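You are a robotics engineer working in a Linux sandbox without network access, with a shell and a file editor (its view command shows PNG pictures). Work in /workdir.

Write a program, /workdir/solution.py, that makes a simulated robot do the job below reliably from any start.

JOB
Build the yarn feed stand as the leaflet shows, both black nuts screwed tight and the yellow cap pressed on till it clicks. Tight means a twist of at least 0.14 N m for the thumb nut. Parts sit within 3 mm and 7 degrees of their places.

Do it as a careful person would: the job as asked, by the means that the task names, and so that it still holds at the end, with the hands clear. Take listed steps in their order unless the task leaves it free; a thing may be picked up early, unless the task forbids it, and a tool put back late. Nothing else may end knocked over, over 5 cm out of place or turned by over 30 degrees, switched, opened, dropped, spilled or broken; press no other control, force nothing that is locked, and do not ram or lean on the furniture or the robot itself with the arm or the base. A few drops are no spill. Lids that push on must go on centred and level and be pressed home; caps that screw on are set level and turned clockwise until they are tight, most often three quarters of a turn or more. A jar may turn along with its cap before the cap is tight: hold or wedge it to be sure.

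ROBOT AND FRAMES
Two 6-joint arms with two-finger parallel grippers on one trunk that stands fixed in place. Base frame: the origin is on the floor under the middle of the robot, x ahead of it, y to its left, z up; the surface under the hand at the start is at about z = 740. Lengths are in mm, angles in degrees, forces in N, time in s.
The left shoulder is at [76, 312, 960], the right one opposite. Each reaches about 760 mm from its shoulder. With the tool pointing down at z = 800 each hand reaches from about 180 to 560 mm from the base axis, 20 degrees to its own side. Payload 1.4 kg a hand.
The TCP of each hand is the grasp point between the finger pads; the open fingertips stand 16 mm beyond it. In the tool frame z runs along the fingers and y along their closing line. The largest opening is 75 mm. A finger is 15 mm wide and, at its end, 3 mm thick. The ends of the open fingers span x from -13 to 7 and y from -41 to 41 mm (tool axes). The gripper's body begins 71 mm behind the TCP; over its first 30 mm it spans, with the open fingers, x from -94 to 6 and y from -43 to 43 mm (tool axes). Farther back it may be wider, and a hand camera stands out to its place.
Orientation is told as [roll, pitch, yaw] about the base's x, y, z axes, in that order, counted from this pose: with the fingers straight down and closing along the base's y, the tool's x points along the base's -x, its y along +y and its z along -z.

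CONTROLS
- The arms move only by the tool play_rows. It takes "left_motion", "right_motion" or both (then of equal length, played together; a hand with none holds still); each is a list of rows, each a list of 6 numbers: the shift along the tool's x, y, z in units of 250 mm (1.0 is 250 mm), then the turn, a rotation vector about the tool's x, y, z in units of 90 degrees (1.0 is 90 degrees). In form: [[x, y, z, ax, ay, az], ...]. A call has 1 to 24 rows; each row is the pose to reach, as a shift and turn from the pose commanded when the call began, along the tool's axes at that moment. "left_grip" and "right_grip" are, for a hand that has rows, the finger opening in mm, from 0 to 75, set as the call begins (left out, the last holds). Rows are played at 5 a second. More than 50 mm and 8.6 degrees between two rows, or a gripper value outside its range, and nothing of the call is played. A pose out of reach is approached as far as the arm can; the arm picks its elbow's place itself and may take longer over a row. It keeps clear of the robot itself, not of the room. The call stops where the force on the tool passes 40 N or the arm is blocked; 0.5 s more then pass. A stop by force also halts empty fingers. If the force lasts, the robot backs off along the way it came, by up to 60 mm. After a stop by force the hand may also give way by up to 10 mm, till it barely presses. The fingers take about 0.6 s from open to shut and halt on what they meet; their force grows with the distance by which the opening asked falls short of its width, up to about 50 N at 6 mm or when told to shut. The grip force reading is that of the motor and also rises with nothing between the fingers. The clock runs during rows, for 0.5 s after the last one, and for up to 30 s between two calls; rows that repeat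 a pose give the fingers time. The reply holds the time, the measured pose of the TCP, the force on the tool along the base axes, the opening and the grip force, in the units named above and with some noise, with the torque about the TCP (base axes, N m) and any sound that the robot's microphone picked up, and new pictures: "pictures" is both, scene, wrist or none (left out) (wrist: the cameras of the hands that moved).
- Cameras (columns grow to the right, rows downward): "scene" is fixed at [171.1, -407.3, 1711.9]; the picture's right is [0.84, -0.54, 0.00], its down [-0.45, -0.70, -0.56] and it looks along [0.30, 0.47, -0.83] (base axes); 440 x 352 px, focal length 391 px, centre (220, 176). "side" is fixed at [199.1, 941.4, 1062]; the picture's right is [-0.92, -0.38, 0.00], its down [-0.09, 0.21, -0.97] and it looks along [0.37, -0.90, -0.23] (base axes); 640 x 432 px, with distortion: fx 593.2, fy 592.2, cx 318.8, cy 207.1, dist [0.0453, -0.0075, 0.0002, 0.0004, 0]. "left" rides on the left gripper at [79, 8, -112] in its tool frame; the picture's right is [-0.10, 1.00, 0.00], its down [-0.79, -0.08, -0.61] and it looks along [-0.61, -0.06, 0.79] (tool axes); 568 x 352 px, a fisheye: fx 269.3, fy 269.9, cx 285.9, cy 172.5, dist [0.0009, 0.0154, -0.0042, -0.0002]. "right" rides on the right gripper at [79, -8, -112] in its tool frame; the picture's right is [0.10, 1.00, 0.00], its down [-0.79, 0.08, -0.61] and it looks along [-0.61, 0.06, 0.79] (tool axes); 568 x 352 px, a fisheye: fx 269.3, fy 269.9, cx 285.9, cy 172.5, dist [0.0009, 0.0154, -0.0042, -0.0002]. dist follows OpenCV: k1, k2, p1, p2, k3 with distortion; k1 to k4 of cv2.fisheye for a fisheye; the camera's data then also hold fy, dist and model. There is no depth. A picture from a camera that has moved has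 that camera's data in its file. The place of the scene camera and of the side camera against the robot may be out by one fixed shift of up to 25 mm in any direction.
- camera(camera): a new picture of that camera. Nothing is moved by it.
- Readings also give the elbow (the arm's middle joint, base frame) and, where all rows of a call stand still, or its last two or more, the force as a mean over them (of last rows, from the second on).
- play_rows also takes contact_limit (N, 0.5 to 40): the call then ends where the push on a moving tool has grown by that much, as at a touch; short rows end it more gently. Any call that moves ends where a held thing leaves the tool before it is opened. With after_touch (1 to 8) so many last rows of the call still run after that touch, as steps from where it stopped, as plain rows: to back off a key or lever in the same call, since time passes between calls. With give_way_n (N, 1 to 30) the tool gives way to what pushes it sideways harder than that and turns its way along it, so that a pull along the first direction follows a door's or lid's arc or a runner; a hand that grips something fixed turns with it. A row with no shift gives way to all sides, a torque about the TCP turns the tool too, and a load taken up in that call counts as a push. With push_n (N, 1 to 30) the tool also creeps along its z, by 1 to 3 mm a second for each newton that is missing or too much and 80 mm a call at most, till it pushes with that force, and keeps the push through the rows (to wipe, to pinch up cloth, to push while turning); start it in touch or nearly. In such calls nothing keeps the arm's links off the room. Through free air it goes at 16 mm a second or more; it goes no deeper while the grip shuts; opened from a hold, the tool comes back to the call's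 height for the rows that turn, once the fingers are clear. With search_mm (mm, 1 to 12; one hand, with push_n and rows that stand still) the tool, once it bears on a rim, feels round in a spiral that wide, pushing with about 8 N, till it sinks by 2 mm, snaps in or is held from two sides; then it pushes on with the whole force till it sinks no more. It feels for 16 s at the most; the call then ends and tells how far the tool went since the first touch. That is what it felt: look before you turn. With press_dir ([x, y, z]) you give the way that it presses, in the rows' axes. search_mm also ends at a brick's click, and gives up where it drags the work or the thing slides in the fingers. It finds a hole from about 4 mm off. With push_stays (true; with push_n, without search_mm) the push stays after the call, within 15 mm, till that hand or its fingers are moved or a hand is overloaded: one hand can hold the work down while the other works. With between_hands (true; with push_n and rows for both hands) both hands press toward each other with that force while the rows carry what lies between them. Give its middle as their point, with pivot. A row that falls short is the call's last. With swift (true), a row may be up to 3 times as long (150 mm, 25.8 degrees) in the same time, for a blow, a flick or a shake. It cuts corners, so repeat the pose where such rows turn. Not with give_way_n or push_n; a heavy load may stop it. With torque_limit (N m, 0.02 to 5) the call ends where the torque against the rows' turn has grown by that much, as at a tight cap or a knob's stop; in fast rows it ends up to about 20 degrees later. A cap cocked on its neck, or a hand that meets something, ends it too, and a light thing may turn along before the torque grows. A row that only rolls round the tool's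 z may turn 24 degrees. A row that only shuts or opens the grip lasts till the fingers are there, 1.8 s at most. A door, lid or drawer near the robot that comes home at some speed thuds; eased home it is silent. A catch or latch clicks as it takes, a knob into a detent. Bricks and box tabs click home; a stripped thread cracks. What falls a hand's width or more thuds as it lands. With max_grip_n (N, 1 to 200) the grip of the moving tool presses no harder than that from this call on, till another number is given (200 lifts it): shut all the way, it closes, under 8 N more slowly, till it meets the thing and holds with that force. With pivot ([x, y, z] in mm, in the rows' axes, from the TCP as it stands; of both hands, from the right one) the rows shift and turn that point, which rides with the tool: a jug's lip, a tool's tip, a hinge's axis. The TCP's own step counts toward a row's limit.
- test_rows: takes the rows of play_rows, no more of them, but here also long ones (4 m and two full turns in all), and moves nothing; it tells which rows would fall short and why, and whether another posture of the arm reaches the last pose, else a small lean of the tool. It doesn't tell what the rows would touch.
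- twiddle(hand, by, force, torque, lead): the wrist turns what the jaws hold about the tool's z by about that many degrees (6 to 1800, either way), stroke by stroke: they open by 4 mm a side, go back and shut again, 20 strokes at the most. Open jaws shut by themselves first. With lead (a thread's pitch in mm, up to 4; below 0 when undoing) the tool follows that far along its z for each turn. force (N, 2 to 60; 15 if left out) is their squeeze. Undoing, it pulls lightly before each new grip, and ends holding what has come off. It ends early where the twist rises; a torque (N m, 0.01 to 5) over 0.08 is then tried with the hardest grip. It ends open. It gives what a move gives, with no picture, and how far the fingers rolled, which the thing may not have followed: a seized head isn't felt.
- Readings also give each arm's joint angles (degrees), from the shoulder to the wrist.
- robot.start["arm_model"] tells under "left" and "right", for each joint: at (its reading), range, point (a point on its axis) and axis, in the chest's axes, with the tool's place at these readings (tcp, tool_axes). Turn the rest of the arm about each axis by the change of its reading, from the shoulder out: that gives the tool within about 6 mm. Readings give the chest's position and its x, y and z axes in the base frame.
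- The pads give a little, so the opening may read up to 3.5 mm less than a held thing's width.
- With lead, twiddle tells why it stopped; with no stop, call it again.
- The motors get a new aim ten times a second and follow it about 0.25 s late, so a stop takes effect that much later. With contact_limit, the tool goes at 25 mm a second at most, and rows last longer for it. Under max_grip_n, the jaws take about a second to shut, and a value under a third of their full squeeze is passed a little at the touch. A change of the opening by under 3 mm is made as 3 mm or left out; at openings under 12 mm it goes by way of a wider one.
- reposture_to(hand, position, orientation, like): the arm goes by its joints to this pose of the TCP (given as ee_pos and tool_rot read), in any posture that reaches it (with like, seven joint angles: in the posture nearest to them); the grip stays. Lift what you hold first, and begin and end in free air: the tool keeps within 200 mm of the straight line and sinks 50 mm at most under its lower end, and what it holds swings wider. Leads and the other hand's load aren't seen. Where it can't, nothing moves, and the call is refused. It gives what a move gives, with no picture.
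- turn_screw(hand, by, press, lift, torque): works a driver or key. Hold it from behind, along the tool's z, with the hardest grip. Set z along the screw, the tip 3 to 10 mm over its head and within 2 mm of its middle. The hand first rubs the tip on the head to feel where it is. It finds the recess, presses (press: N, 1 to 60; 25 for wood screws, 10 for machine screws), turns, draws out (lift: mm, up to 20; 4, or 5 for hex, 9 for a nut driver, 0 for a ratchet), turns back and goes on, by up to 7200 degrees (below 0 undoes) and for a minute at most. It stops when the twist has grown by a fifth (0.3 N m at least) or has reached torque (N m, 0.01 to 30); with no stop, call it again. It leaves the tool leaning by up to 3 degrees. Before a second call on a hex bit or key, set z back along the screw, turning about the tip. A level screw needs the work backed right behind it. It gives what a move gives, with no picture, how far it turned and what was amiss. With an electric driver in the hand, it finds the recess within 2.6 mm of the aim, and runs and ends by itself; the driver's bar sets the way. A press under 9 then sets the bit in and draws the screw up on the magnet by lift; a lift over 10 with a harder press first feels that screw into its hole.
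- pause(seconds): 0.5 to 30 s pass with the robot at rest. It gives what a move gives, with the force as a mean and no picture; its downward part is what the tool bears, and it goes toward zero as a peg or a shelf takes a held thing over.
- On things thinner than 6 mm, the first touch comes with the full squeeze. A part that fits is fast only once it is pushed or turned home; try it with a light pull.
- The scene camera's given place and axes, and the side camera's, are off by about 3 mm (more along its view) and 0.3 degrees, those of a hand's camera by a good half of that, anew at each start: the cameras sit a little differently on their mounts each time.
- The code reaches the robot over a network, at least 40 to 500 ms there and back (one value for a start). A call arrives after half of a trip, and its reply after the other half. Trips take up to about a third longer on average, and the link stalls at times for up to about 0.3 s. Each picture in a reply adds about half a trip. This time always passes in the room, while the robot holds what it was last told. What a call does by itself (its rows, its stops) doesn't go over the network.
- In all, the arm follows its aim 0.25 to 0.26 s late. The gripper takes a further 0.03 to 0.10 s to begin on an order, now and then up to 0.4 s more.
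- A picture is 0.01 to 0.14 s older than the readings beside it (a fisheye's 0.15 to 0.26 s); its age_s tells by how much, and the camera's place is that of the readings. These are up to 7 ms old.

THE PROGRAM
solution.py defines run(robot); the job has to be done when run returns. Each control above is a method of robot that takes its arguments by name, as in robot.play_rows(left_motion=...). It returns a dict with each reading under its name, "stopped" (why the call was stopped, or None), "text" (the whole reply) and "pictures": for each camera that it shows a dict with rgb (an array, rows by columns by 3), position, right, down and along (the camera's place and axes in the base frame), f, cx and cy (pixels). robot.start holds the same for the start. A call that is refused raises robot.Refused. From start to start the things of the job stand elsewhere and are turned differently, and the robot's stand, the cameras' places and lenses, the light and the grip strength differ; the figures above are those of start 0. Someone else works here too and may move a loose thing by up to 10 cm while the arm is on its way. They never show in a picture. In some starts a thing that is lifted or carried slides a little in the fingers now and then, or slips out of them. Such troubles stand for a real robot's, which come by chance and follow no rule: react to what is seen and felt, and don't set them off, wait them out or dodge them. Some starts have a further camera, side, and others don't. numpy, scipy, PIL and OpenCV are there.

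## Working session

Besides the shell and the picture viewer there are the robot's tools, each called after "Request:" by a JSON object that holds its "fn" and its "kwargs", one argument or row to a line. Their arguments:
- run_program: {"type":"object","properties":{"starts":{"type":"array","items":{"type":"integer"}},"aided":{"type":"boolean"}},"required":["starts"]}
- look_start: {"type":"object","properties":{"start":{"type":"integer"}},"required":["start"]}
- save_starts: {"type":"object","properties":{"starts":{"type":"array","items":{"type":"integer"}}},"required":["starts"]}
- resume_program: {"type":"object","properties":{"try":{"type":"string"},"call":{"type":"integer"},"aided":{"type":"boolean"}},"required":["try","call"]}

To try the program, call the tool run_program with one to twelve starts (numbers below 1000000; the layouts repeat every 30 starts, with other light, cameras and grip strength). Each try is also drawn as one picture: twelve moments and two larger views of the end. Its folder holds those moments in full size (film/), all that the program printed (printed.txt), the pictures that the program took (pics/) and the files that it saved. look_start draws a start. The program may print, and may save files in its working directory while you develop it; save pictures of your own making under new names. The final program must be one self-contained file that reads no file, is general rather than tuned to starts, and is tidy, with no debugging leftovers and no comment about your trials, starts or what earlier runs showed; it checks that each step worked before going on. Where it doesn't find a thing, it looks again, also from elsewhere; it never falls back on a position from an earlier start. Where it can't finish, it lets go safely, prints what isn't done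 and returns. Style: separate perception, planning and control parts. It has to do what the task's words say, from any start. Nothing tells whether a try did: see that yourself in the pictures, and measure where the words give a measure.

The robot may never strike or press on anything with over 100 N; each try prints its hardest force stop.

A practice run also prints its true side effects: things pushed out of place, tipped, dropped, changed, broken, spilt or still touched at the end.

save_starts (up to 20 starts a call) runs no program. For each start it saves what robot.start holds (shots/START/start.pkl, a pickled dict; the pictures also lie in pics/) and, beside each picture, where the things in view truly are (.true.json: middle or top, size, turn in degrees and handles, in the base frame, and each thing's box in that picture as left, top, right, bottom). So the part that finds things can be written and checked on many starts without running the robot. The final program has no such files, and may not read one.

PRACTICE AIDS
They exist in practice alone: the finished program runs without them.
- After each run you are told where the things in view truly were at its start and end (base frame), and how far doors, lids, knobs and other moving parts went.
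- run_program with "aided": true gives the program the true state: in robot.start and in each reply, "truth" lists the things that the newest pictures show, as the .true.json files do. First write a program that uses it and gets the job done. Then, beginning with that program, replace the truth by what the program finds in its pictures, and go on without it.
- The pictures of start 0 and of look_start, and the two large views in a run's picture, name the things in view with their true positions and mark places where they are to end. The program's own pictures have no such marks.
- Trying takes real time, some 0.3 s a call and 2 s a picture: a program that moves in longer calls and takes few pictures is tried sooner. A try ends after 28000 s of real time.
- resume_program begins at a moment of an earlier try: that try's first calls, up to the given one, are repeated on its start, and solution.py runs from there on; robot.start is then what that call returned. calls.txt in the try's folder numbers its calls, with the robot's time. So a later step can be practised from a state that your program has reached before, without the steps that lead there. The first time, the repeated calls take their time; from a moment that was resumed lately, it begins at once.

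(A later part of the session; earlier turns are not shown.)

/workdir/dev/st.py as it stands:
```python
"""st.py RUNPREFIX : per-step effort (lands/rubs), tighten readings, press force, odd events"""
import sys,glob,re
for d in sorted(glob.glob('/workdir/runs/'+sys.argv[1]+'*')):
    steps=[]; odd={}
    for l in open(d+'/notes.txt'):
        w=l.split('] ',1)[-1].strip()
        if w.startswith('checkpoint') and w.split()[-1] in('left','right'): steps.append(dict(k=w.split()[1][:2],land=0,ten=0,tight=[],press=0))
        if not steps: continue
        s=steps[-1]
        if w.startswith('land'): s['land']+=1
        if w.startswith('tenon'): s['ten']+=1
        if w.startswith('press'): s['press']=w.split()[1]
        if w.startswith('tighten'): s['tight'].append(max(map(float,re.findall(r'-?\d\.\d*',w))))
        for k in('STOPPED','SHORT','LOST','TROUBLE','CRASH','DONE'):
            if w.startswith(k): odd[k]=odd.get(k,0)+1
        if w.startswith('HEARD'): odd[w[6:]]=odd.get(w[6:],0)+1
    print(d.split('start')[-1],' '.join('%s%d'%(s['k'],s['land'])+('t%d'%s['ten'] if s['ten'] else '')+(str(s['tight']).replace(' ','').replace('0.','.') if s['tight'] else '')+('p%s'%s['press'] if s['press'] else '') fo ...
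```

Request:
{"fn": "run_program", "kwargs": {
  "starts": [66,67,68,69,70,71,77,85,93,94,75,83],
  "aided": true
}}

```text
start 66: the program ran to its end; ended at 1637 s after 685 calls; force stops 0; side effects: none; picture: runs/023_start66/film.png
truly, at the start (base frame, mm): feed stand base middle [524.0, 36.0, 779.0], turned -88.0 degrees; tension disc middle [366.0, 278.0, 752.0], turned -76.0 degrees; wax ring middle [393.0, 172.0, 754.0], turned -76.0 degrees; brass weight middle [353.0, 332.0, 753.0], turned -76.0 degrees; cone seat middle [559.0, 217.0, 745.0], turned -96.0 degrees; yarn cone middle [757.0, -216.0, 785.0], turned -108.0 degrees; tension disc middle [378.0, -288.0, 752.0], turned -99.0 degrees; wax ring middle [396.0, -179.0, 754.0], turned -99.0 degrees; brass weight middle [369.0, -342.0, 753.0], turned -99.0 degrees; cone seat middle [562.0, -199.0, 745.0], turned -85.0 degrees; yarn cone middle [643.0, 241.0, 785.0], turned -92.0 degrees; square mast middle [711.0, -98.0, 837.0], turned -88.0 degrees; guide bar middle [497.0, 385.0, 747.0], turned -106.0 degrees; thumb nut middle [380.0, 225.0, 754.0], turned -76.0 degrees; thumb nut middle [387.0, -234.0, 754.0], turned -99.0 degrees; mast cap middle [517.0, -286.0, 748.0], turned -69.0 degrees
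truly, at the end (base frame, mm): feed stand base middle [524.0, 36.0, 779.0], turned -88.0 degrees; tension disc middle [483.0, 79.0, 770.0], turned -98.0 degrees; wax ring middle [482.0, 80.0, 781.0], turned -94.0 degrees; brass weight middle [483.0, 80.0, 792.0], turned -118.0 degrees; cone seat middle [556.0, 128.0, 759.0], turned -105.0 degrees; yarn cone middle [556.0, 128.0, 810.0], turned -44.0 degrees; tension disc middle [486.0, -10.0, 770.0], turned -77.0 degrees; wax ring middle [486.0, -11.0, 781.0], turned -85.0 degrees; brass weight middle [486.0, -11.0, 792.0], turned -57.0 degrees; cone seat middle [563.0, -52.0, 759.0], turned -80.0 degrees; yarn cone middle [561.0, -52.0, 810.0], turned -121.0 degrees; square mast middle [559.0, 38.0, 845.0], turned -88.0 degrees; guide bar middle [559.0, 38.0, 921.0], turned 93.0 degrees; thumb nut middle [482.0, 80.0, 808.0], turned -65.0 degrees; thumb nut middle [486.0, -10.0, 808.0], turned -82.0 degrees; mast cap middle [559.0, 38.0, 936.0], turned -37.0 degrees
red cone: the red cone is not where it was
red cone: the red cone is not where it was
red cone: the red cone is not where it was
red cone: the right arm did not finish a move: stopped in row 10 (right hand): the arm was blocked; the commanded pose is now the measured one
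blue cone: the blue cone is not where it was

start 67: the program ran to its end; ended at 1397 s after 591 calls; force stops 0; side effects: none; picture: runs/023_start67/film.png
truly, at the start (base frame, mm): feed stand base middle [492.0, 30.0, 779.0], turned -92.0 degrees; tension disc middle [427.0, 343.0, 752.0], turned -63.0 degrees; wax ring middle [478.0, 245.0, 754.0], turned -63.0 degrees; brass weight middle [402.0, 392.0, 753.0], turned -63.0 degrees; cone seat middle [560.0, 215.0, 745.0], turned -90.0 degrees; yarn cone middle [638.0, -323.0, 785.0], turned -89.0 degrees; tension disc middle [442.0, -305.0, 752.0], turned -79.0 degrees; wax ring middle [420.0, -197.0, 754.0], turned -79.0 degrees; brass weight middle [453.0, -359.0, 753.0], turned -79.0 degrees; cone seat middle [540.0, -200.0, 745.0], turned -97.0 degrees; yarn cone middle [636.0, 170.0, 785.0], turned -92.0 degrees; square mast middle [675.0, -147.0, 837.0], turned -69.0 degrees; guide bar middle [604.0, 401.0, 747.0], turned -102.0 degrees; thumb nut middle [453.0, 294.0, 754.0], turned -63.0 degrees; thumb nut middle [431.0, -251.0, 754.0], turned -79.0 degrees; mast cap middle [532.0, -261.0, 748.0], turned -109.0 degrees
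truly, at the end (base frame, mm): feed stand base middle [492.0, 30.0, 779.0], turned -92.0 degrees; tension disc middle [454.0, 77.0, 770.0], turned -105.0 degrees; wax ring middle [453.0, 77.0, 781.0], turned -80.0 degrees; brass weight middle [454.0, 77.0, 792.0], turned -108.0 degrees; cone seat middle [530.0, 119.0, 759.0], turned -101.0 degrees; yarn cone middle [529.0, 119.0, 810.0], turned -45.0 degrees; tension disc middle [451.0, -14.0, 770.0], turned -61.0 degrees; wax ring middle [450.0, -14.0, 781.0], turned -58.0 degrees; brass weight middle [450.0, -14.0, 792.0], turned -34.0 degrees; cone seat middle [524.0, -61.0, 759.0], turned -81.0 degrees; yarn cone middle [523.0, -60.0, 810.0], turned -100.0 degrees; square mast middle [527.0, 29.0, 845.0], turned -92.0 degrees; guide bar middle [527.0, 29.0, 921.0], turned 89.0 degrees; thumb nut middle [453.0, 77.0, 808.0], turned -86.0 degrees; thumb nut middle [451.0, -13.0, 808.0], turned -26.0 degrees; mast cap middle [527.0, 29.0, 936.0], turned -79.0 degrees
blue cone: the blue cone is not where it was

start 68: the program ran to its end; ended at 1758 s after 741 calls; force stops 0; side effects: none; picture: runs/023_start68/film.png
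truly, at the start (base frame, mm): feed stand base middle [496.0, 31.0, 779.0], turned -91.0 degrees; tension disc middle [420.0, 312.0, 752.0], turned -121.0 degrees; wax ring middle [364.0, 218.0, 754.0], turned -121.0 degrees; brass weight middle [449.0, 360.0, 753.0], turned -121.0 degrees; cone seat middle [555.0, 212.0, 745.0], turned -110.0 degrees; yarn cone middle [702.0, -240.0, 785.0], turned -119.0 degrees; tension disc middle [360.0, -222.0, 752.0], turned -87.0 degrees; wax ring middle [355.0, -113.0, 754.0], turned -87.0 degrees; brass weight middle [363.0, -277.0, 753.0], turned -87.0 degrees; cone seat middle [450.0, -194.0, 745.0], turned -110.0 degrees; yarn cone middle [633.0, 204.0, 785.0], turned -91.0 degrees; square mast middle [734.0, -106.0, 837.0], turned -125.0 degrees; guide bar middle [607.0, 385.0, 747.0], turned -101.0 degrees; thumb nut middle [392.0, 265.0, 754.0], turned -121.0 degrees; thumb nut middle [357.0, -168.0, 754.0], turned -87.0 degrees; mast cap middle [491.0, -297.0, 748.0], turned -53.0 degrees
truly, at the end (base frame, mm): feed stand base middle [496.0, 31.0, 779.0], turned -91.0 degrees; tension disc middle [456.0, 76.0, 770.0], turned -172.0 degrees; wax ring middle [456.0, 77.0, 781.0], turned -135.0 degrees; brass weight middle [456.0, 77.0, 792.0], turned -155.0 degrees; cone seat middle [532.0, 120.0, 759.0], turned -120.0 degrees; yarn cone middle [783.0, -234.0, 763.0], turned -84.0 degrees; tension disc middle [455.0, -14.0, 770.0], turned -60.0 degrees; wax ring middle [455.0, -14.0, 781.0], turned -84.0 degrees; brass weight middle [455.0, -14.0, 792.0], turned -44.0 degrees; cone seat middle [529.0, -59.0, 759.0], turned -98.0 degrees; yarn cone middle [633.0, 204.0, 785.0], turned -91.0 degrees; square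 mast middle [734.0, -106.0, 837.0], turned -125.0 degrees; guide bar middle [607.0, 385.0, 747.0], turned -101.0 degrees; thumb nut middle [456.0, 77.0, 808.0], turned -123.0 degrees; thumb nut middle [455.0, -13.0, 808.0], turned -46.0 degrees; mast cap middle [491.0, -297.0, 748.0], turned -53.0 degrees
red cone: the right arm did not finish a move: stopped in row 5 (right hand): the held thing left the tool; the commanded pose is now the measured one
red cone: no red cone is to be seen
red cone: no red cone is to be seen
red cone: no red cone is to be seen
red cone: no red cone is to be seen
red cone: no red cone is to be seen
red cone: no red cone is to be seen
red cone: no red cone is to be seen
GAVE UP the red cone could not be fitted

start 69: the program ran to its end; ended at 1496 s after 628 calls; force stops 0; side effects: none; picture: runs/023_start69/film.png
truly, at the start (base frame, mm): feed stand base middle [491.0, 85.0, 779.0], turned -87.0 degrees; tension disc middle [352.0, 370.0, 752.0], turned -89.0 degrees; wax ring middle [353.0, 260.0, 754.0], turned -89.0 degrees; brass weight middle [351.0, 425.0, 753.0], turned -89.0 degrees; cone seat middle [635.0, 188.0, 745.0], turned -79.0 degrees; yarn cone middle [700.0, -220.0, 785.0], turned -61.0 degrees; tension disc middle [395.0, -228.0, 752.0], turned -90.0 degrees; wax ring middle [395.0, -118.0, 754.0], turned -90.0 degrees; brass weight middle [395.0, -283.0, 753.0], turned -90.0 degrees; cone seat middle [613.0, -118.0, 745.0], turned -65.0 degrees; yarn cone middle [611.0, 350.0, 785.0], turned -114.0 degrees; square mast middle [713.0, -51.0, 837.0], turned -59.0 degrees; guide bar middle [471.0, 426.0, 747.0], turned -110.0 degrees; thumb nut middle [352.0, 315.0, 754.0],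 turned -89.0 degrees; thumb nut middle [395.0, -173.0, 754.0], turned -90.0 degrees; mast cap middle [546.0, -261.0, 748.0], turned -103.0 degrees
truly, at the end (base frame, mm): feed stand base middle [491.0, 85.0, 779.0], turned -87.0 degrees; tension disc middle [449.0, 127.0, 770.0], turned -120.0 degrees; wax ring middle [353.0, 259.0, 754.0], turned -89.0 degrees; brass weight middle [350.0, 424.0, 753.0], turned -89.0 degrees; cone seat middle [635.0, 188.0, 745.0], turned -79.0 degrees; yarn cone middle [700.0, -220.0, 785.0], turned -61.0 degrees; tension disc middle [453.0, 38.0, 770.0], turned -56.0 degrees; wax ring middle [448.0, 127.0, 781.0], turned -77.0 degrees; brass weight middle [395.0, -283.0, 753.0], turned -90.0 degrees; cone seat middle [613.0, -118.0, 745.0], turned -65.0 degrees; yarn cone middle [611.0, 350.0, 785.0], turned -114.0 degrees; square mast middle [713.0, -51.0, 837.0], turned -59.0 degrees; guide bar middle [471.0, 426.0, 747.0], turned -110.0 degrees; thumb nut middle [352.0, 314.0, 754.0], turned -89.0 degrees; thumb nut middle [396.0, -173.0, 754.0], turned -90.0 degrees; mast cap middle [546.0, -261.0, 748.0], turned -103.0 degrees
wax ring: no wax ring is to be seen
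wax ring: no wax ring is to be seen
wax ring: no wax ring is to be seen
wax ring: no wax ring is to be seen
wax ring: no wax ring is to be seen
wax ring: no wax ring is to be seen
wax ring: no wax ring is to be seen
wax ring: no wax ring is to be seen
GAVE UP the wax ring could not be fitted

start 70: the program ran to its end; ended at 1167 s after 495 calls; force stops 0; side effects: none; picture: runs/023_start70/film.png
truly, at the start (base frame, mm): feed stand base middle [517.0, 32.0, 779.0], turned -94.0 degrees; tension disc middle [409.0, 342.0, 752.0], turned -56.0 degrees; wax ring middle [470.0, 251.0, 754.0], turned -56.0 degrees; brass weight middle [378.0, 388.0, 753.0], turned -56.0 degrees; cone seat middle [584.0, 212.0, 745.0], turned -96.0 degrees; yarn cone middle [627.0, -288.0, 785.0], turned -84.0 degrees; tension disc middle [448.0, -264.0, 752.0], turned -85.0 degrees; wax ring middle [438.0, -155.0, 754.0], turned -85.0 degrees; brass weight middle [453.0, -319.0, 753.0], turned -85.0 degrees; cone seat middle [650.0, -132.0, 745.0], turned -75.0 degrees; yarn cone middle [670.0, 260.0, 785.0], turned -88.0 degrees; square mast middle [751.0, -62.0, 837.0], turned -71.0 degrees; guide bar middle [603.0, 406.0, 747.0], turned -71.0 degrees; thumb nut middle [439.0, 297.0, 754.0], turned -56.0 degrees; thumb nut middle [443.0, -210.0, 754.0], turned -85.0 degrees; mast cap middle [546.0, -235.0, 748.0], turned -119.0 degrees
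truly, at the end (base frame, mm): feed stand base middle [516.0, 32.0, 779.0], turned -94.0 degrees; tension disc middle [480.0, 79.0, 770.0], turned -104.0 degrees; wax ring middle [480.0, 79.0, 781.0], turned -77.0 degrees; brass weight middle [479.0, 79.0, 792.0], turned -99.0 degrees; cone seat middle [557.0, 119.0, 759.0], turned -106.0 degrees; yarn cone middle [557.0, 118.0, 810.0], turned -44.0 degrees; tension disc middle [474.0, -10.0, 770.0], turned -66.0 degrees; wax ring middle [473.0, -11.0, 781.0], turned -70.0 degrees; brass weight middle [473.0, -10.0, 792.0], turned -44.0 degrees; cone seat middle [546.0, -61.0, 759.0], turned -55.0 degrees; yarn cone middle [545.0, -61.0, 810.0], turned -121.0 degrees; square mast middle [759.0, -59.0, 838.0], turned -71.0 degrees; guide bar middle [603.0, 406.0, 747.0], turned -71.0 degrees; thumb nut middle [480.0, 79.0, 808.0], turned -73.0 degrees; thumb nut middle [473.0, -10.0, 808.0], turned -34.0 degrees; mast cap middle [546.0, -235.0, 748.0], turned -119.0 degrees
mast: a pose is out of the right arm's reach
mast: the mast is out of reach
mast: the mast is out of reach
mast: the mast is out of reach
mast: the mast is out of reach
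mast: the mast is out of reach
mast: the mast is out of reach
mast: the mast is out of reach
GAVE UP the mast could not be fitted

start 71: the program ran to its end; ended at 1834 s after 667 calls; force stops 0; side effects: none; picture: runs/023_start71/film.png
truly, at the start (base frame, mm): feed stand base middle [501.0, 22.0, 779.0], turned -90.0 degrees; tension disc middle [444.0, 309.0, 752.0], turned -97.0 degrees; wax ring middle [430.0, 200.0, 754.0], turned -97.0 degrees; brass weight middle [451.0, 363.0, 753.0], turned -97.0 degrees; cone seat middle [554.0, 204.0, 745.0], turned -80.0 degrees; yarn cone middle [696.0, -178.0, 785.0], turned -122.0 degrees; tension disc middle [367.0, -254.0, 752.0], turned -94.0 degrees; wax ring middle [374.0, -144.0, 754.0], turned -94.0 degrees; brass weight middle [363.0, -309.0, 753.0], turned -94.0 degrees; cone seat middle [602.0, -179.0, 745.0], turned -98.0 degrees; yarn cone middle [637.0, 261.0, 785.0], turned -105.0 degrees; square mast middle [707.0, -50.0, 837.0], turned -102.0 degrees; guide bar middle [590.0, 410.0, 747.0], turned -116.0 degrees; thumb nut middle [437.0, 254.0, 754.0], turned -97.0 degrees; thumb nut middle [370.0, -199.0, 754.0], turned -94.0 degrees; mast cap middle [442.0, -191.0, 748.0], turned -66.0 degrees
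truly, at the end (base frame, mm): feed stand base middle [501.0, 22.0, 779.0], turned -90.0 degrees; tension disc middle [461.0, 67.0, 770.0], turned -141.0 degrees; wax ring middle [461.0, 67.0, 781.0], turned -107.0 degrees; brass weight middle [461.0, 68.0, 792.0], turned -134.0 degrees; cone seat middle [536.0, 113.0, 759.0], turned -91.0 degrees; yarn cone middle [536.0, 111.0, 810.0], turned -91.0 degrees; tension disc middle [461.0, -22.0, 770.0], turned -69.0 degrees; wax ring middle [461.0, -22.0, 781.0], turned -87.0 degrees; brass weight middle [461.0, -23.0, 792.0], turned -42.0 degrees; cone seat middle [536.0, -68.0, 759.0], turned -84.0 degrees; yarn cone middle [535.0, -67.0, 810.0], turned -139.0 degrees; square mast middle [536.0, 23.0, 845.0], turned -90.0 degrees; guide bar middle [536.0, 23.0, 921.0], turned 91.0 degrees; thumb nut middle [461.0, 67.0, 808.0], turned -103.0 degrees; thumb nut middle [461.0, -23.0, 808.0], turned -58.0 degrees; mast cap middle [536.0, 23.0, 936.0], turned -47.0 degrees
brass weight: the left arm did not finish a move: stopped in row 8 (left hand): the held thing left the tool; the commanded pose is now the measured one
guide bar: the bar does not go over the tenon

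start 77: the program ran to its end; ended at 2071 s after 792 calls; force stops 0; side effects: none; picture: runs/023_start77/film.png
truly, at the start (base frame, mm): feed stand base middle [511.0, 30.0, 779.0], turned -93.0 degrees; tension disc middle [356.0, 289.0, 752.0], turned -82.0 degrees; wax ring middle [371.0, 180.0, 754.0], turned -82.0 degrees; brass weight middle [348.0, 343.0, 753.0], turned -82.0 degrees; cone seat middle [645.0, 84.0, 745.0], turned -98.0 degrees; yarn cone middle [779.0, -136.0, 785.0], turned -91.0 degrees; tension disc middle [357.0, -179.0, 752.0], turned -98.0 degrees; wax ring middle [373.0, -70.0, 754.0], turned -98.0 degrees; brass weight middle [349.0, -234.0, 753.0], turned -98.0 degrees; cone seat middle [515.0, -164.0, 745.0], turned -109.0 degrees; yarn cone middle [639.0, 188.0, 785.0], turned -96.0 degrees; square mast middle [660.0, -163.0, 837.0], turned -116.0 degrees; guide bar middle [631.0, 406.0, 747.0], turned -86.0 degrees; thumb nut middle [363.0, 235.0, 754.0], turned -82.0 degrees; thumb nut middle [365.0, -125.0, 754.0], turned -98.0 degrees; mast cap middle [484.0, -239.0, 748.0], turned -105.0 degrees
truly, at the end (base frame, mm): feed stand base middle [511.0, 30.0, 779.0], turned -93.0 degrees; tension disc middle [474.0, 77.0, 770.0], turned -98.0 degrees; wax ring middle [474.0, 78.0, 781.0], turned -103.0 degrees; brass weight middle [474.0, 77.0, 792.0], turned -118.0 degrees; cone seat middle [552.0, 118.0, 759.0], turned -67.0 degrees; yarn cone middle [553.0, 118.0, 810.0], turned -63.0 degrees; tension disc middle [469.0, -13.0, 770.0], turned -75.0 degrees; wax ring middle [469.0, -13.0, 781.0], turned -101.0 degrees; brass weight middle [469.0, -13.0, 792.0], turned -76.0 degrees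; cone seat middle [541.0, -62.0, 759.0], turned -99.0 degrees; yarn cone middle [541.0, -62.0, 810.0], turned -122.0 degrees; square mast middle [711.0, -423.0, 749.0], turned 122.0 degrees; guide bar middle [631.0, 406.0, 747.0], turned -86.0 degrees; thumb nut middle [474.0, 77.0, 808.0], turned -76.0 degrees; thumb nut middle [469.0, -13.0, 808.0], turned -71.0 degrees; mast cap middle [484.0, -239.0, 748.0], turned -105.0 degrees
red cone: the right arm did not finish a move: stopped in row 5 (right hand): the arm was blocked; the commanded pose is now the measured one
mast: the mast is not where it was
mast: no mast is to be seen
mast: no mast is to be seen
mast: no mast is to be seen
mast: no mast is to be seen
mast: no mast is to be seen
mast: no mast is to be seen
mast: no mast is to be seen
GAVE UP the mast could not be fitted

start 85: the program ran to its end; ended at 1716 s after 711 calls; force stops 0; side effects: none; picture: runs/023_start85/film.png
truly, at the start (base frame, mm): feed stand base middle [498.0, 36.0, 779.0], turned -89.0 degrees; tension disc middle [427.0, 361.0, 752.0], turned -73.0 degrees; wax ring middle [458.0, 256.0, 754.0], turned -73.0 degrees; brass weight middle [411.0, 414.0, 753.0], turned -73.0 degrees; cone seat middle [567.0, 246.0, 745.0], turned -84.0 degrees; yarn cone middle [621.0, -240.0, 785.0], turned -101.0 degrees; tension disc middle [435.0, -270.0, 752.0], turned -74.0 degrees; wax ring middle [404.0, -164.0, 754.0], turned -74.0 degrees; brass weight middle [451.0, -322.0, 753.0], turned -74.0 degrees; cone seat middle [554.0, -154.0, 745.0], turned -103.0 degrees; yarn cone middle [636.0, 150.0, 785.0], turned -71.0 degrees; square mast middle [711.0, -98.0, 837.0], turned -86.0 degrees; guide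 bar middle [614.0, 413.0, 747.0], turned -98.0 degrees; thumb nut middle [442.0, 308.0, 754.0], turned -73.0 degrees; thumb nut middle [420.0, -217.0, 754.0], turned -74.0 degrees; mast cap middle [663.0, -167.0, 748.0], turned -81.0 degrees
truly, at the end (base frame, mm): feed stand base middle [498.0, 36.0, 779.0], turned -89.0 degrees; tension disc middle [457.0, 80.0, 770.0], turned -110.0 degrees; wax ring middle [458.0, 81.0, 781.0], turned -96.0 degrees; brass weight middle [457.0, 81.0, 792.0], turned -61.0 degrees; cone seat middle [532.0, 126.0, 759.0], turned -99.0 degrees; yarn cone middle [532.0, 125.0, 810.0], turned -65.0 degrees; tension disc middle [459.0, -10.0, 770.0], turned -44.0 degrees; wax ring middle [459.0, -10.0, 781.0], turned -48.0 degrees; brass weight middle [458.0, -10.0, 792.0], turned -25.0 degrees; cone seat middle [535.0, -54.0, 759.0], turned -102.0 degrees; yarn cone middle [533.0, -54.0, 810.0], turned -93.0 degrees; square mast middle [533.0, 36.0, 845.0], turned -89.0 degrees; guide bar middle [533.0, 36.0, 921.0], turned 90.0 degrees; thumb nut middle [458.0, 80.0, 808.0], turned -91.0 degrees; thumb nut middle [459.0, -10.0, 808.0], turned -22.0 degrees; mast cap middle [533.0, 36.0, 936.0], turned -59.0 degrees
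brass weight: the left arm did not finish a move: stopped in row 5 (left hand): the held thing left the tool; the commanded pose is now the measured one
thumb nut: the fingers have shut on nothing

start 93: the program ran to its end; ended at 1363 s after 574 calls; force stops 0; side effects: none; picture: runs/023_start93/film.png
truly, at the start (base frame, mm): feed stand base middle [515.0, 32.0, 779.0], turned -93.0 degrees; tension disc middle [352.0, 301.0, 752.0], turned -114.0 degrees; wax ring middle [308.0, 200.0, 754.0], turned -114.0 degrees; brass weight middle [374.0, 352.0, 753.0], turned -114.0 degrees; cone seat middle [488.0, 266.0, 745.0], turned -65.0 degrees; yarn cone middle [556.0, -343.0, 785.0], turned -125.0 degrees; tension disc middle [371.0, -209.0, 752.0], turned -90.0 degrees; wax ring middle [372.0, -99.0, 754.0], turned -90.0 degrees; brass weight middle [371.0, -264.0, 753.0], turned -90.0 degrees; cone seat middle [512.0, -198.0, 745.0], turned -74.0 degrees; yarn cone middle [645.0, 280.0, 785.0], turned -72.0 degrees; square mast middle [694.0, -180.0, 837.0], turned -104.0 degrees; guide bar middle [513.0, 423.0, 747.0], turned -101.0 degrees; thumb nut middle [330.0, 251.0, 754.0], turned -114.0 degrees; thumb nut middle [372.0, -154.0, 754.0], turned -90.0 degrees; mast cap middle [573.0, -274.0, 748.0], turned -76.0 degrees
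truly, at the end (base frame, mm): feed stand base middle [515.0, 32.0, 779.0], turned -92.0 degrees; tension disc middle [477.0, 78.0, 770.0], turned -144.0 degrees; wax ring middle [478.0, 78.0, 781.0], turned -127.0 degrees; brass weight middle [477.0, 78.0, 792.0], turned -148.0 degrees; cone seat middle [554.0, 121.0, 759.0], turned -80.0 degrees; yarn cone middle [554.0, 120.0, 810.0], turned -79.0 degrees; tension disc middle [473.0, -12.0, 770.0], turned -74.0 degrees; wax ring middle [473.0, -12.0, 781.0], turned -87.0 degrees; brass weight middle [473.0, -12.0, 792.0], turned -58.0 degrees; cone seat middle [547.0, -60.0, 759.0], turned -60.0 degrees; yarn cone middle [547.0, -61.0, 810.0], turned -106.0 degrees; square mast middle [550.0, 30.0, 845.0], turned -93.0 degrees; guide bar middle [550.0, 30.0, 921.0], turned 89.0 degrees; thumb nut middle [477.0, 78.0, 808.0], turned -111.0 degrees; thumb nut middle [473.0, -12.0, 808.0], turned -47.0 degrees; mast cap middle [550.0, 30.0, 936.0], turned -45.0 degrees
brass weight: the left arm did not finish a move: stopped in row 6 (left hand): the held thing left the tool; the commanded pose is now the measured one

start 94: the program ran to its end; ended at 706 s after 324 calls; force stops 0; side effects: none; picture: runs/023_start94/film.png
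truly, at the start (base frame, mm): feed stand base middle [499.0, 24.0, 779.0], turned -88.0 degrees; tension disc middle [372.0, 319.0, 752.0], turned -62.0 degrees; wax ring middle [423.0, 222.0, 754.0], turned -62.0 degrees; brass weight middle [346.0, 368.0, 753.0], turned -62.0 degrees; cone seat middle [515.0, 226.0, 745.0], turned -75.0 degrees; yarn cone middle [669.0, -241.0, 785.0], turned -95.0 degrees; tension disc middle [380.0, -273.0, 752.0], turned -88.0 degrees; wax ring middle [375.0, -163.0, 754.0], turned -88.0 degrees; brass weight middle [382.0, -328.0, 753.0], turned -88.0 degrees; cone seat middle [507.0, -185.0, 745.0], turned -89.0 degrees; yarn cone middle [643.0, 162.0, 785.0], turned -123.0 degrees; square mast middle [688.0, -140.0, 837.0], turned -61.0 degrees; guide bar middle [545.0, 419.0, 747.0], turned -103.0 degrees; thumb nut middle [397.0, 270.0, 754.0], turned -62.0 degrees; thumb nut middle [377.0, -218.0, 754.0], turned -88.0 degrees; mast cap middle [474.0, -297.0, 748.0], turned -128.0 degrees
truly, at the end (base frame, mm): feed stand base middle [499.0, 24.0, 779.0], turned -88.0 degrees; tension disc middle [457.0, 67.0, 770.0], turned -99.0 degrees; wax ring middle [457.0, 67.0, 781.0], turned -80.0 degrees; brass weight middle [457.0, 66.0, 792.0], turned -114.0 degrees; cone seat middle [515.0, 226.0, 745.0], turned -75.0 degrees; yarn cone middle [669.0, -241.0, 785.0], turned -95.0 degrees; tension disc middle [461.0, -23.0, 770.0], turned -58.0 degrees; wax ring middle [461.0, -23.0, 781.0], turned -87.0 degrees; brass weight middle [462.0, -23.0, 792.0], turned -59.0 degrees; cone seat middle [507.0, -185.0, 745.0], turned -89.0 degrees; yarn cone middle [643.0, 162.0, 785.0], turned -123.0 degrees; square mast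 middle [688.0, -140.0, 837.0], turned -61.0 degrees; guide bar middle [545.0, 419.0, 747.0], turned -103.0 degrees; thumb nut middle [397.0, 270.0, 754.0], turned -62.0 degrees; thumb nut middle [457.0, 67.0, 808.0], turned -75.0 degrees; mast cap middle [474.0, -297.0, 748.0], turned -128.0 degrees
thumb nut: the thumb nut is out of reach
thumb nut: the thumb nut is out of reach
thumb nut: the thumb nut is out of reach
thumb nut: the thumb nut is out of reach
thumb nut: the thumb nut is out of reach
thumb nut: the thumb nut is out of reach
thumb nut: the thumb nut is out of reach
thumb nut: the thumb nut is out of reach
GAVE UP the thumb nut could not be fitted

start 75: the program ran to its end; ended at 1408 s after 589 calls; force stops 0; side effects: none; picture: runs/023_start75/film.png
truly, at the start (base frame, mm): feed stand base middle [546.0, 27.0, 779.0], turned -92.0 degrees; tension disc middle [388.0, 314.0, 752.0], turned -85.0 degrees; wax ring middle [398.0, 205.0, 754.0], turned -85.0 degrees; brass weight middle [383.0, 369.0, 753.0], turned -85.0 degrees; cone seat middle [641.0, 216.0, 745.0], turned -91.0 degrees; yarn cone middle [684.0, -214.0, 785.0], turned -97.0 degrees; tension disc middle [360.0, -186.0, 752.0], turned -96.0 degrees; wax ring middle [370.0, -76.0, 754.0], turned -96.0 degrees; brass weight middle [354.0, -240.0, 753.0], turned -96.0 degrees; cone seat middle [570.0, -160.0, 745.0], turned -75.0 degrees; yarn cone middle [543.0, 294.0, 785.0], turned -61.0 degrees; square mast middle [712.0, -112.0, 837.0], turned -87.0 degrees; guide bar middle [461.0, 327.0, 747.0], turned -90.0 degrees; thumb nut middle [393.0, 259.0, 754.0], turned -85.0 degrees; thumb nut middle [365.0, -131.0, 754.0], turned -96.0 degrees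; mast cap middle [449.0, -176.0, 748.0], turned -52.0 degrees
truly, at the end (base frame, mm): feed stand base middle [546.0, 27.0, 779.0], turned -92.0 degrees; tension disc middle [508.0, 73.0, 770.0], turned -119.0 degrees; wax ring middle [507.0, 73.0, 781.0], turned -103.0 degrees; brass weight middle [507.0, 73.0, 792.0], turned -127.0 degrees; cone seat middle [584.0, 116.0, 759.0], turned -93.0 degrees; yarn cone middle [584.0, 115.0, 810.0], turned -66.0 degrees; tension disc middle [504.0, -17.0, 770.0], turned -98.0 degrees; wax ring middle [504.0, -17.0, 781.0], turned -99.0 degrees; brass weight middle [504.0, -17.0, 792.0], turned -73.0 degrees; cone seat middle [578.0, -65.0, 759.0], turned -65.0 degrees; yarn cone middle [577.0, -64.0, 810.0], turned -96.0 degrees; square mast middle [581.0, 26.0, 845.0], turned -92.0 degrees; guide bar middle [581.0, 26.0, 921.0], turned -92.0 degrees; thumb nut middle [507.0, 73.0, 808.0], turned -83.0 degrees; thumb nut middle [504.0, -17.0, 808.0], turned -76.0 degrees; mast cap middle [581.0, 26.0, 936.0], turned -39.0 degrees

start 83: the program ran to its end; ended at 1626 s after 619 calls; force stops 0; side effects: none; picture: runs/023_start83/film.png
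truly, at the start (base frame, mm): feed stand base middle [543.0, 31.0, 779.0], turned -89.0 degrees; tension disc middle [379.0, 241.0, 752.0], turned -74.0 degrees; wax ring middle [409.0, 135.0, 754.0], turned -74.0 degrees; brass weight middle [364.0, 294.0, 753.0], turned -74.0 degrees; cone seat middle [508.0, 219.0, 745.0], turned -88.0 degrees; yarn cone middle [649.0, -313.0, 785.0], turned -123.0 degrees; tension disc middle [407.0, -173.0, 752.0], turned -89.0 degrees; wax ring middle [405.0, -63.0, 754.0], turned -89.0 degrees; brass weight middle [409.0, -228.0, 753.0], turned -89.0 degrees; cone seat middle [482.0, -151.0, 745.0], turned -93.0 degrees; yarn cone middle [600.0, 305.0, 785.0], turned -84.0 degrees; square mast middle [752.0, -119.0, 837.0], turned -81.0 degrees; guide bar middle [515.0, 404.0, 747.0], turned -101.0 degrees; thumb nut middle [394.0, 188.0, 754.0], turned -74.0 degrees; thumb nut middle [406.0, -118.0, 754.0], turned -89.0 degrees; mast cap middle [680.0, -235.0, 748.0], turned -109.0 degrees
truly, at the end (base frame, mm): feed stand base middle [543.0, 31.0, 779.0], turned -89.0 degrees; tension disc middle [502.0, 75.0, 770.0], turned -90.0 degrees; wax ring middle [503.0, 75.0, 781.0], turned -66.0 degrees; brass weight middle [503.0, 76.0, 792.0], turned -89.0 degrees; cone seat middle [577.0, 121.0, 759.0], turned -87.0 degrees; yarn cone middle [576.0, 120.0, 810.0], turned -83.0 degrees; tension disc middle [504.0, -15.0, 770.0], turned -75.0 degrees; wax ring middle [504.0, -15.0, 781.0], turned -91.0 degrees; brass weight middle [503.0, -15.0, 792.0], turned -70.0 degrees; cone seat middle [580.0, -59.0, 759.0], turned -98.0 degrees; yarn cone middle [579.0, -59.0, 810.0], turned -119.0 degrees; square mast middle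 [578.0, 31.0, 845.0], turned -89.0 degrees; guide bar middle [578.0, 31.0, 921.0], turned 92.0 degrees; thumb nut middle [503.0, 75.0, 808.0], turned -55.0 degrees; thumb nut middle [504.0, -15.0, 808.0], turned -68.0 degrees; mast cap middle [578.0, 31.0, 936.0], turned -82.0 degrees
```

```bash
cd /workdir && python3 dev/st.py 023; echo; head -30 runs/023_start69/notes.txt | cut -c1-150; echo; grep -n -v "turned\|back\|lower\|held\|land\|take\|nut at" runs/023_start94/notes.txt | tail -32 | cut -c1-150; echo;  awk '/checkpoint mast/{f=1} f' runs/023_start70/notes.txt | cut -c1-170 | head -20
```

```text
66 te1 te1 wa1 wa1 br1 br1 th1[.32] th2[.28] co1 co1 re1 bl1 ma1 gu2t8 ca1p10 LOST:4 TROUB:5 STOPP:1 snap:1 DONE:1
67 te1 te1 wa1 wa1 br1 br1 th1[.32] th1[.07,.35] co1 co1 re1 bl1 ma1 gu2t6 ca1p14 LOST:1 TROUB:1 snap:1 DONE:1
68 te1 te1 wa1 wa1 br1 br1 th2[.32] th1[.34] co1 co1 re0 STOPP:1 TROUB:9 LOST:1
69 te1 te1 wa1 wa0 TROUB:9
70 te1 te3 wa1 wa1 br2 br1 th1[.4] th1[.3] co1 co1 re1 bl1 ma0 TROUB:9
71 te1 te1 wa1 wa1 br1 br1 th4[.28] th1[.1,.32] co1 co1 re1 bl1 ma1 gu2t24 ca1p14 LOST:2 STOPP:1 TROUB:2 snap:1 DONE:1
75 te1 te1 wa1 wa1 br1 br1 th1[.29] th1[.24,.34] co1 co1 re1 bl1 ma1 gu1t2 ca4p14 snap:1 DONE:1
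77 te1 te1 wa1 wa1 br1 br1 th1[.1,.3] th1[.33] co1 co1 re1 bl1 ma0 STOPP:1 TROUB:10 LOST:1
83 te1 te1 wa1 wa1 br1 br1 th1[.28] th1[.33] co1 co1 re1 bl1 ma1 gu1t3 ca7p20 LOST:1 snap:1 DONE:1
85 te1 te1 wa1 wa1 br1 br1 th1[.31] th1[.12,.08,.08,.08,.08,.3] co1 co2 re1 bl1 ma1 gu1t1 ca2p14 STOPP:1 TROUB:2 LOST:2 snap:1 DONE:1
93 te1 te1 wa1 wa1 br1 br1 th5[.42] th1[.35] co1 co1 re1 bl1 ma1 gu1t1 ca1p4 STOPP:1 TROUB:1 LOST:1 snap:1 DONE:1
94 te1 te1 wa1 wa1 br1 br1 th1[.23,.34] th0 TROUB:9

[10 20] search ['base', 'strip', 'strip', 'block', 'red cone', 'blue cone', 'cone seat', 'cone seat', 'guide bar', 'cap', 'wax ring', 'wax ring', 'ten
[12 24] search ['base', 'strip', 'strip', 'block', 'red cone', 'blue cone', 'cone seat', 'cone seat', 'guide bar', 'cap', 'wax ring', 'wax ring', 'ten
[15 32] FOUND base [494.  82. 740.]
[15 32] FOUND strip [ 402. -195.  740.]
[15 32] search ['strip', 'block', 'red cone', 'blue cone', 'cone seat', 'cone seat', 'guide bar', 'cap', 'wax ring', 'wax ring', 'tension disc', 'tens
[18 41] search ['strip', 'block', 'red cone', 'blue cone', 'cone seat', 'cone seat', 'guide bar', 'cap', 'wax ring', 'wax ring', 'tension disc', 'tens
[21 49] search ['strip', 'block', 'red cone', 'blue cone', 'cone seat', 'cone seat', 'guide bar', 'cap', 'wax ring', 'wax ring', 'tension disc', 'tens
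[24 57] search ['strip', 'block', 'red cone', 'blue cone', 'cone seat', 'cone seat', 'guide bar', 'cap', 'wax ring', 'wax ring', 'tension disc', 'tens
[27 65] search ['strip', 'block', 'red cone', 'blue cone', 'cone seat', 'cone seat', 'guide bar', 'cap', 'wax ring', 'wax ring', 'tension disc', 'tens
[30 73] FOUND strip [359. 393. 740.]
[30 73] FOUND red cone [ 682. -249.  740.]
[30 73] FOUND blue cone [619. 328. 740.]
[30 73] FOUND cone seat [633. 162. 740.]
[30 73] FOUND guide bar [480. 409. 740.]
[30 73] FOUND cap [ 521. -282.  740.]
[30 73] FOUND wax ring [ 378. -130.  748.]
[30 73] FOUND tension disc [357. 363. 748.]
[30 73] FOUND thumb nut [ 375. -186.  748.]
[30 73] search ['block', 'cone seat', 'wax ring', 'tension disc', 'thumb nut', 'brass weight', 'brass weight', 'mast'] [500. 240. 740.]
[33 81] FOUND block [698. -77. 740.]
[33 81] FOUND cone seat [ 596. -140.  740.]
[33 81] search ['wax ring', 'tension disc', 'thumb nut', 'brass weight', 'brass weight'] [ 330. -240.  740.]
[36 87] FOUND tension disc [ 372. -241.  748.]
[36 87] FOUND brass weight [ 369. -297.  748.]
[36 87] search ['wax ring', 'thumb nut', 'brass weight'] [330. 240. 740.]
[39 94] FOUND brass weight [359. 415. 748.]
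[39 94] search ['wax ring', 'thumb nut'] [ 670. -240.  740.]
[42 102] search ['wax ring', 'thumb nut'] [670. 240. 740.]
[45 110] search ['wax ring', 'thumb nut'] [ 500. -400.  740.]
[48 118] search ['wax ring', 'thumb nut'] [500. 400. 740.]

40:[96 217] checkpoint wax ring right
41:[96 217] plan right wax ring 10
43:[104 235]   shut True 28.8 [ 1.96  0.21 15.78]
49:[118 263] confirm True [ 0.38 -0.3  -0.1 ] 0.1
50:[118 263] checkpoint brass weight left
51:[118 263] plan left brass weight 5
53:[126 282]   shut True 24.8 [ 0.37 -0.14 15.75]
58:[136 308]    rub [ 0.39 -1.05 14.19] [-0.7  0.7  3.5]
59:[140 314] confirm True [0.2  0.24 0.12] 0.4
60:[140 314] checkpoint brass weight right
61:[140 314] plan right brass weight 10
63:[148 331]   shut True 24.8 [ 4.8   0.1  15.22]
68:[160 356] confirm True [0.01 0.54 0.05] 0.4
69:[160 356] checkpoint thumb nut left
70:[160 356] plan right thumb nut 20
73:[170 380]   shut True 24.8 [ 5.91  0.28 16.68]
75:[176 394] shifted right blue cone [-4.2 -3.3  0.   0.   0.   0. ] 0.67 1
78:[179 405]    rub [-0.1  -0.37] 2.3 2.4 [-0.22  0.08  3.09]
79:[183 412] stroke 40 140
137:[293 653]   tighten [0.17 0.19 0.2  0.19 0.19 0.2  0.19 0.18 0.19 0.22 0.22 0.2  0.2  0.18 0.23 0.21]
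141:[304 670]   tighten [0.22 0.21 0.3  0.34]
142:[307 674] confirm True [-0.12  0.18  0.18] 1.1
143:[307 674] checkpoint thumb nut right
144:[307 674] TROUBLE the thumb nut is out of reach
145:[309 678] TROUBLE the thumb nut is out of reach
146:[311 681] TROUBLE the thumb nut is out of reach
147:[313 684] TROUBLE the thumb nut is out of reach
148:[315 688] TROUBLE the thumb nut is out of reach
149:[317 691] TROUBLE the thumb nut is out of reach
150:[321 698] TROUBLE the thumb nut is out of reach
151:[323 702] TROUBLE the thumb nut is out of reach
152:[323 702] TROUBLE the thumb nut could not be fitted

[475 1128] checkpoint mast right
[475 1128] plan right mast 80
[478 1139] shifted right mast [-0.4  0.4  1.8 -0.1  6.4  0. ] 0.53 5
[478 1139] TROUBLE a pose is out of the right arm's reach
[482 1145] TROUBLE the mast is out of reach
[484 1148] TROUBLE the mast is out of reach
[486 1151] TROUBLE the mast is out of reach
[488 1154] TROUBLE the mast is out of reach
[490 1156] TROUBLE the mast is out of reach
[492 1159] TROUBLE the mast is out of reach
[494 1162] TROUBLE the mast is out of reach
[494 1162] TROUBLE the mast could not be fitted
```

```bash
cd /workdir && awk '/checkpoint red cone/{f=1} f' runs/023_start77/notes.txt | cut -c1-170 | head -60; echo; awk '/checkpoint red cone/{f=1} f' runs/023_start66/notes.txt | cut -c1-170 | head -50
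```

```text
[422 1152] checkpoint red cone right
[422 1152] aside mast [ 650. -350.  740.]
[422 1152] plan right mast 45
[427 1170] take mast [-1.06 -0.94 -0.81]
[429 1173]   shut True 17.5 [85.68 -0.32 87.34]
[437 1190] shifted right base [ 4.5 -0.  -0.1  0.   0.   0.1] 0.69 3
[437 1190] shifted right block [-7.6  9.8 -0.   0.   0.  -0.4] 0.07 1
[437 1190] held mast True True [84.13  0.07 88.59] 17.5 1.25
[439 1198] set down [-1.63  2.21 -0.12] 0.2
[443 1205] aside red cone [ 500. -400.  740.]
[443 1205] plan right red cone 68
[447 1221] take red cone [-3.94 -1.98 -0.77]
[449 1226] take red cone [ 0.11 -0.79 -0.67]
[451 1230]   shut True 21.9 [85.79  0.16 41.91]
[453 1235] STOPPED stopped in row 5 (right hand): the arm was blocked; the commanded pose
[455 1238] TROUBLE the right arm did not finish a move: stopped in row 5 (right hand): the arm was blocked; the commanded pose is now the measured one
[460 1250] held red cone True True [84.81 -0.13 44.17] 21.9 0.62
[462 1256] held red cone True True [85.06 -0.1  43.57] 21.9 0.51
[463 1260]    land [ 4.35 -2.97] 15.1 15.1 [-1.8 -0.6 -1.2]
[464 1262]    lower [ 3.99 -3.44 20.29] [0.37 0.43 1.02]
[465 1265]    lower [-1.17  0.18  1.37] [-0.46 -0.75  2.7 ]
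[469 1272] confirm True [-0.17  0.88  0.03] 0.4
[469 1272] checkpoint blue cone left
[469 1272] plan left blue cone 35
[474 1288] take blue cone [ 2.57 -0.57  1.23]
[476 1294] take blue cone [ 1.5  -2.08 -0.3 ]
[478 1299] take blue cone [ 1.19 -1.29  0.43]
[480 1304]   shut False 43.5 [34.07  0.74 52.31]
[486 1318] held blue cone True True [32.53 -0.11 53.12] 43.5 0.78
[488 1324] held blue cone True True [31.42  0.33 51.96] 43.5 0.35
[489 1329]    land [-0.24 -0.31] 9.7 9.7 [ 1.6 -0.9 -1.3]
[490 1331]    lower [-0.37 -0.73 27.44] [ 3.23 -2.81  0.24]
[491 1334]    lower [0.93 0.27 2.62] [0.36 0.18 2.96]
[495 1340] confirm True [0.37 0.45 0.2 ] 0.3
[495 1340] checkpoint mast right
[495 1340] plan right mast 40
[498 1352] LOST mast [ 649. -350.  740.]
[498 1352] TROUBLE the mast is not where it was
[500 1356] search ['mast'] [ 648.75 -350.3   740.  ]
[502 1360] search ['mast'] [ 670. -400.  740.]
[504 1364] search ['mast'] [ 670. -240.  740.]
[506 1368] search ['mast'] [ 500. -400.  740.]
[508 1373] search ['mast'] [ 500. -240.  740.]
[510 1377] search ['mast'] [670. -80. 740.]
[512 1382] search ['mast'] [500. -80. 740.]
[514 1387] search ['mast'] [ 330. -400.  740.]
[516 1394] search ['mast'] [ 330. -240.  740.]
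[518 1399] search ['mast'] [330. -80. 740.]
[520 1403] search ['mast'] [670.  80. 740.]
[523 1412] search ['mast'] [500.  80. 740.]
[525 1416] search ['mast'] [330.  80. 740.]
[527 1420] search ['mast'] [670. 240. 740.]
[529 1425] search ['mast'] [500. 240. 740.]
[531 1430] search ['mast'] [330. 240. 740.]
[533 1435] search ['mast'] [670. 400. 740.]
[535 1440] search ['mast'] [500. 400. 740.]
[537 1445] search ['mast'] [330. 400. 740.]
[539 1449] TROUBLE no mast is to be seen
[541 1453] search ['mast'] [ 648.75 -350.3   740.  ]
[544 1459] search ['mast'] [ 670. -400.  740.]

[460 1108] checkpoint red cone right
[460 1108] plan right red cone 65
[466 1124] shifted right block [ 8.  -0.9 -0.1  0.   0.   0.7] 0.84 77
[466 1124] LOST red cone [ 765. -236.  740.]
[466 1124] TROUBLE the red cone is not where it was
[468 1126] search ['red cone'] [ 764.55 -236.47  740.  ]
[470 1132] shifted right block [-8.5  0.5 -0.   0.   0.  -1.4] 0.39 4
[470 1132] FOUND red cone [ 763. -236.  740.]
[470 1132] plan right red cone 65
[474 1142] shifted right block [ 5.3 -1.9 -0.   0.   0.   0.5] 0.85 50
[474 1142] LOST red cone [ 764. -236.  740.]
[474 1142] TROUBLE the red cone is not where it was
[476 1145] search ['red cone'] [ 764.   -236.33  740.  ]
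[478 1150] FOUND red cone [ 764. -242.  740.]
[478 1150] plan right red cone 65
[482 1158] take red cone [-1.67 -0.94 -4.05]
[484 1163] shifted right block [ 6.5 -1.4 -0.1  0.   0.   0.1] 0.64 11
[484 1163] LOST red cone [ 765. -241.  740.]
[484 1163] TROUBLE the red cone is not where it was
[486 1166] search ['red cone'] [ 764.54 -241.03  740.  ]
[487 1169] STOPPED stopped in row 10 (right hand): the arm was blocked; the commanded pos
[489 1171] TROUBLE the right arm did not finish a move: stopped in row 10 (right hand): the arm was blocked; the commanded pose is now the measured one
[491 1174] search ['red cone'] [ 764.54 -241.03  740.  ]
[493 1177] shifted right block [-13.8  -0.6  -0.    0.    0.   -1.1] 0.36 1
[493 1177] FOUND red cone [ 755. -249.  740.]
[493 1177] plan right red cone 65
[497 1185] take red cone [ 8.81 -1.99 -3.69]
[499 1190] take red cone [ 4.13 -1.16 -1.12]
[501 1195] take red cone [ 0.7  -2.34 -0.86]
[503 1199] take red cone [ 1.53 -2.68 -0.9 ]
[505 1203]   shut True 41.8 [53.68 -0.11 32.35]
[512 1220] held red cone True True [53.71 -0.51 32.58] 41.8 0.57
[514 1225] held red cone True True [53.57 -0.6  32.73] 41.8 0.46
[515 1229]    land [2.92 0.55] 10.2 10.2 [-1.6 -1.5  0.1]
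[516 1231]    lower [ 1.57 -0.96 29.15] [0.67 0.63 1.39]
[517 1233]    lower [0.02 0.43 2.2 ] [-0.54 -0.42  1.63]
[521 1238] confirm True [-0.13  0.12 -0.26] 0.5
[521 1238] checkpoint blue cone left
[521 1238] plan left blue cone 40
[525 1251] LOST blue cone [352. 660. 740.]
[525 1251] TROUBLE the blue cone is not where it was
[527 1254] search ['blue cone'] [352.08 660.12 740.  ]
[529 1257] search ['blue cone'] [330. 400. 740.]
[531 1262] search ['blue cone'] [500. 400. 740.]
[533 1266] FOUND blue cone [654. 224. 740.]
[533 1266] plan left blue cone 40
[537 1276] take blue cone [ 1.99 -2.38 -1.17]
[539 1280] take blue cone [-2.53 -2.16 -0.81]
[541 1285] take blue cone [ 3.16 -1.64  0.71]
[543 1290] take blue cone [-0.39 -0.45  0.35]
```

```bash
cd /workdir && python3 dev/ov.py 023_start69 0 5 10 30 39 | grep -v share; ls runs/023_start69/pics | head -20
```

```text
000_left.json
000_left.png
000_right.json
000_right.png
000_scene.json
000_scene.png
000_side.json
000_side.png
002_left.json
002_left.png
004_right.json
004_right.png
007_left.json
007_left.png
010_right.json
010_right.png
015_right.json
015_right.png
019_left.json
019_left.png
```

View /workdir/tmp/m.png

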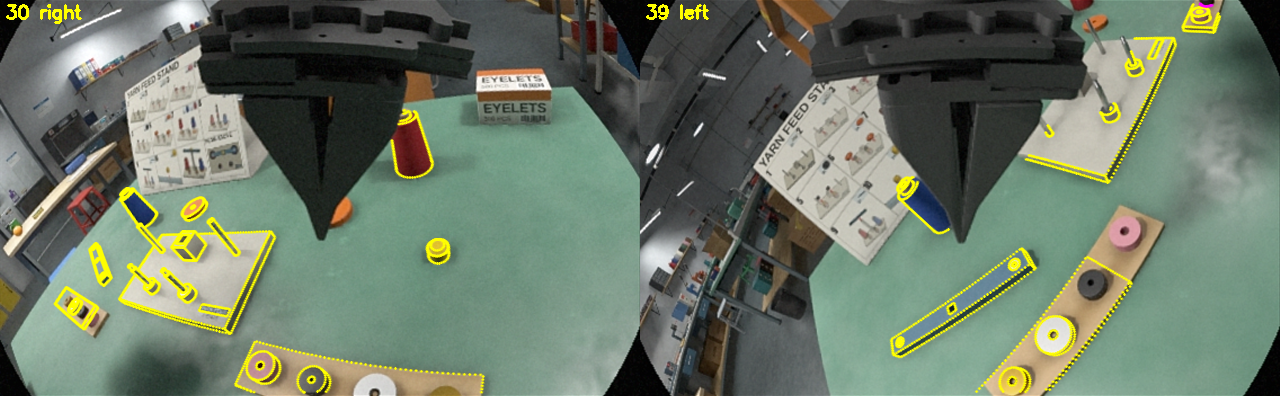

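```bash
cd /workdir && POST='
for t in RIG[0].world.things: print(t.kind,t.known,t.pose[:3,3].round())' python3 dev/ov.py 023_start94 0 2 4 7 10 | grep -v share; cp tmp/m.png tmp/m1.png; python3 dev/ov.py 023_start69 0 2 4 7 10 | grep -v share; grep -n "FOUND\|LOST\|search" runs/023_start94/notes.txt | cut -c1-200| head
```

```text
base True [496.  39. 740.]
strip True [ 386. -236.  740.]
strip True [369. 306. 740.]
block True [ 692. -118.  740.]
red cone True [ 679. -219.  740.]
blue cone True [635. 185. 740.]
cone seat True [503. 244. 740.]
cone seat True [ 513. -170.  740.]
guide bar True [524. 438. 740.]
cap True [ 484. -283.  740.]
wax ring True [ 380. -153.  748.]
wax ring True [411. 235. 748.]
tension disc True [ 389. -263.  748.]
tension disc True [355. 332. 748.]
thumb nut True [ 384. -208.  748.]
thumb nut False [549. -41. 753.]
brass weight True [ 393. -318.  748.]
brass weight True [328. 379. 748.]
mast True [ 692. -118.  746.]
1:[10 23] search ['thumb nut'] [500. -80. 740.]
2:[12 27] search ['thumb nut'] [500.  80. 740.]
3:[15 35] search ['thumb nut'] [330. -80. 740.]
4:[18 42] search ['thumb nut'] [330.  80. 740.]
5:[21 49] search ['thumb nut'] [670. -80. 740.]
6:[24 56] search ['thumb nut'] [670.  80. 740.]
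7:[27 64] search ['thumb nut'] [ 500. -240.  740.]
8:[30 72] FOUND thumb nut [ 809. -453.  740.]
```

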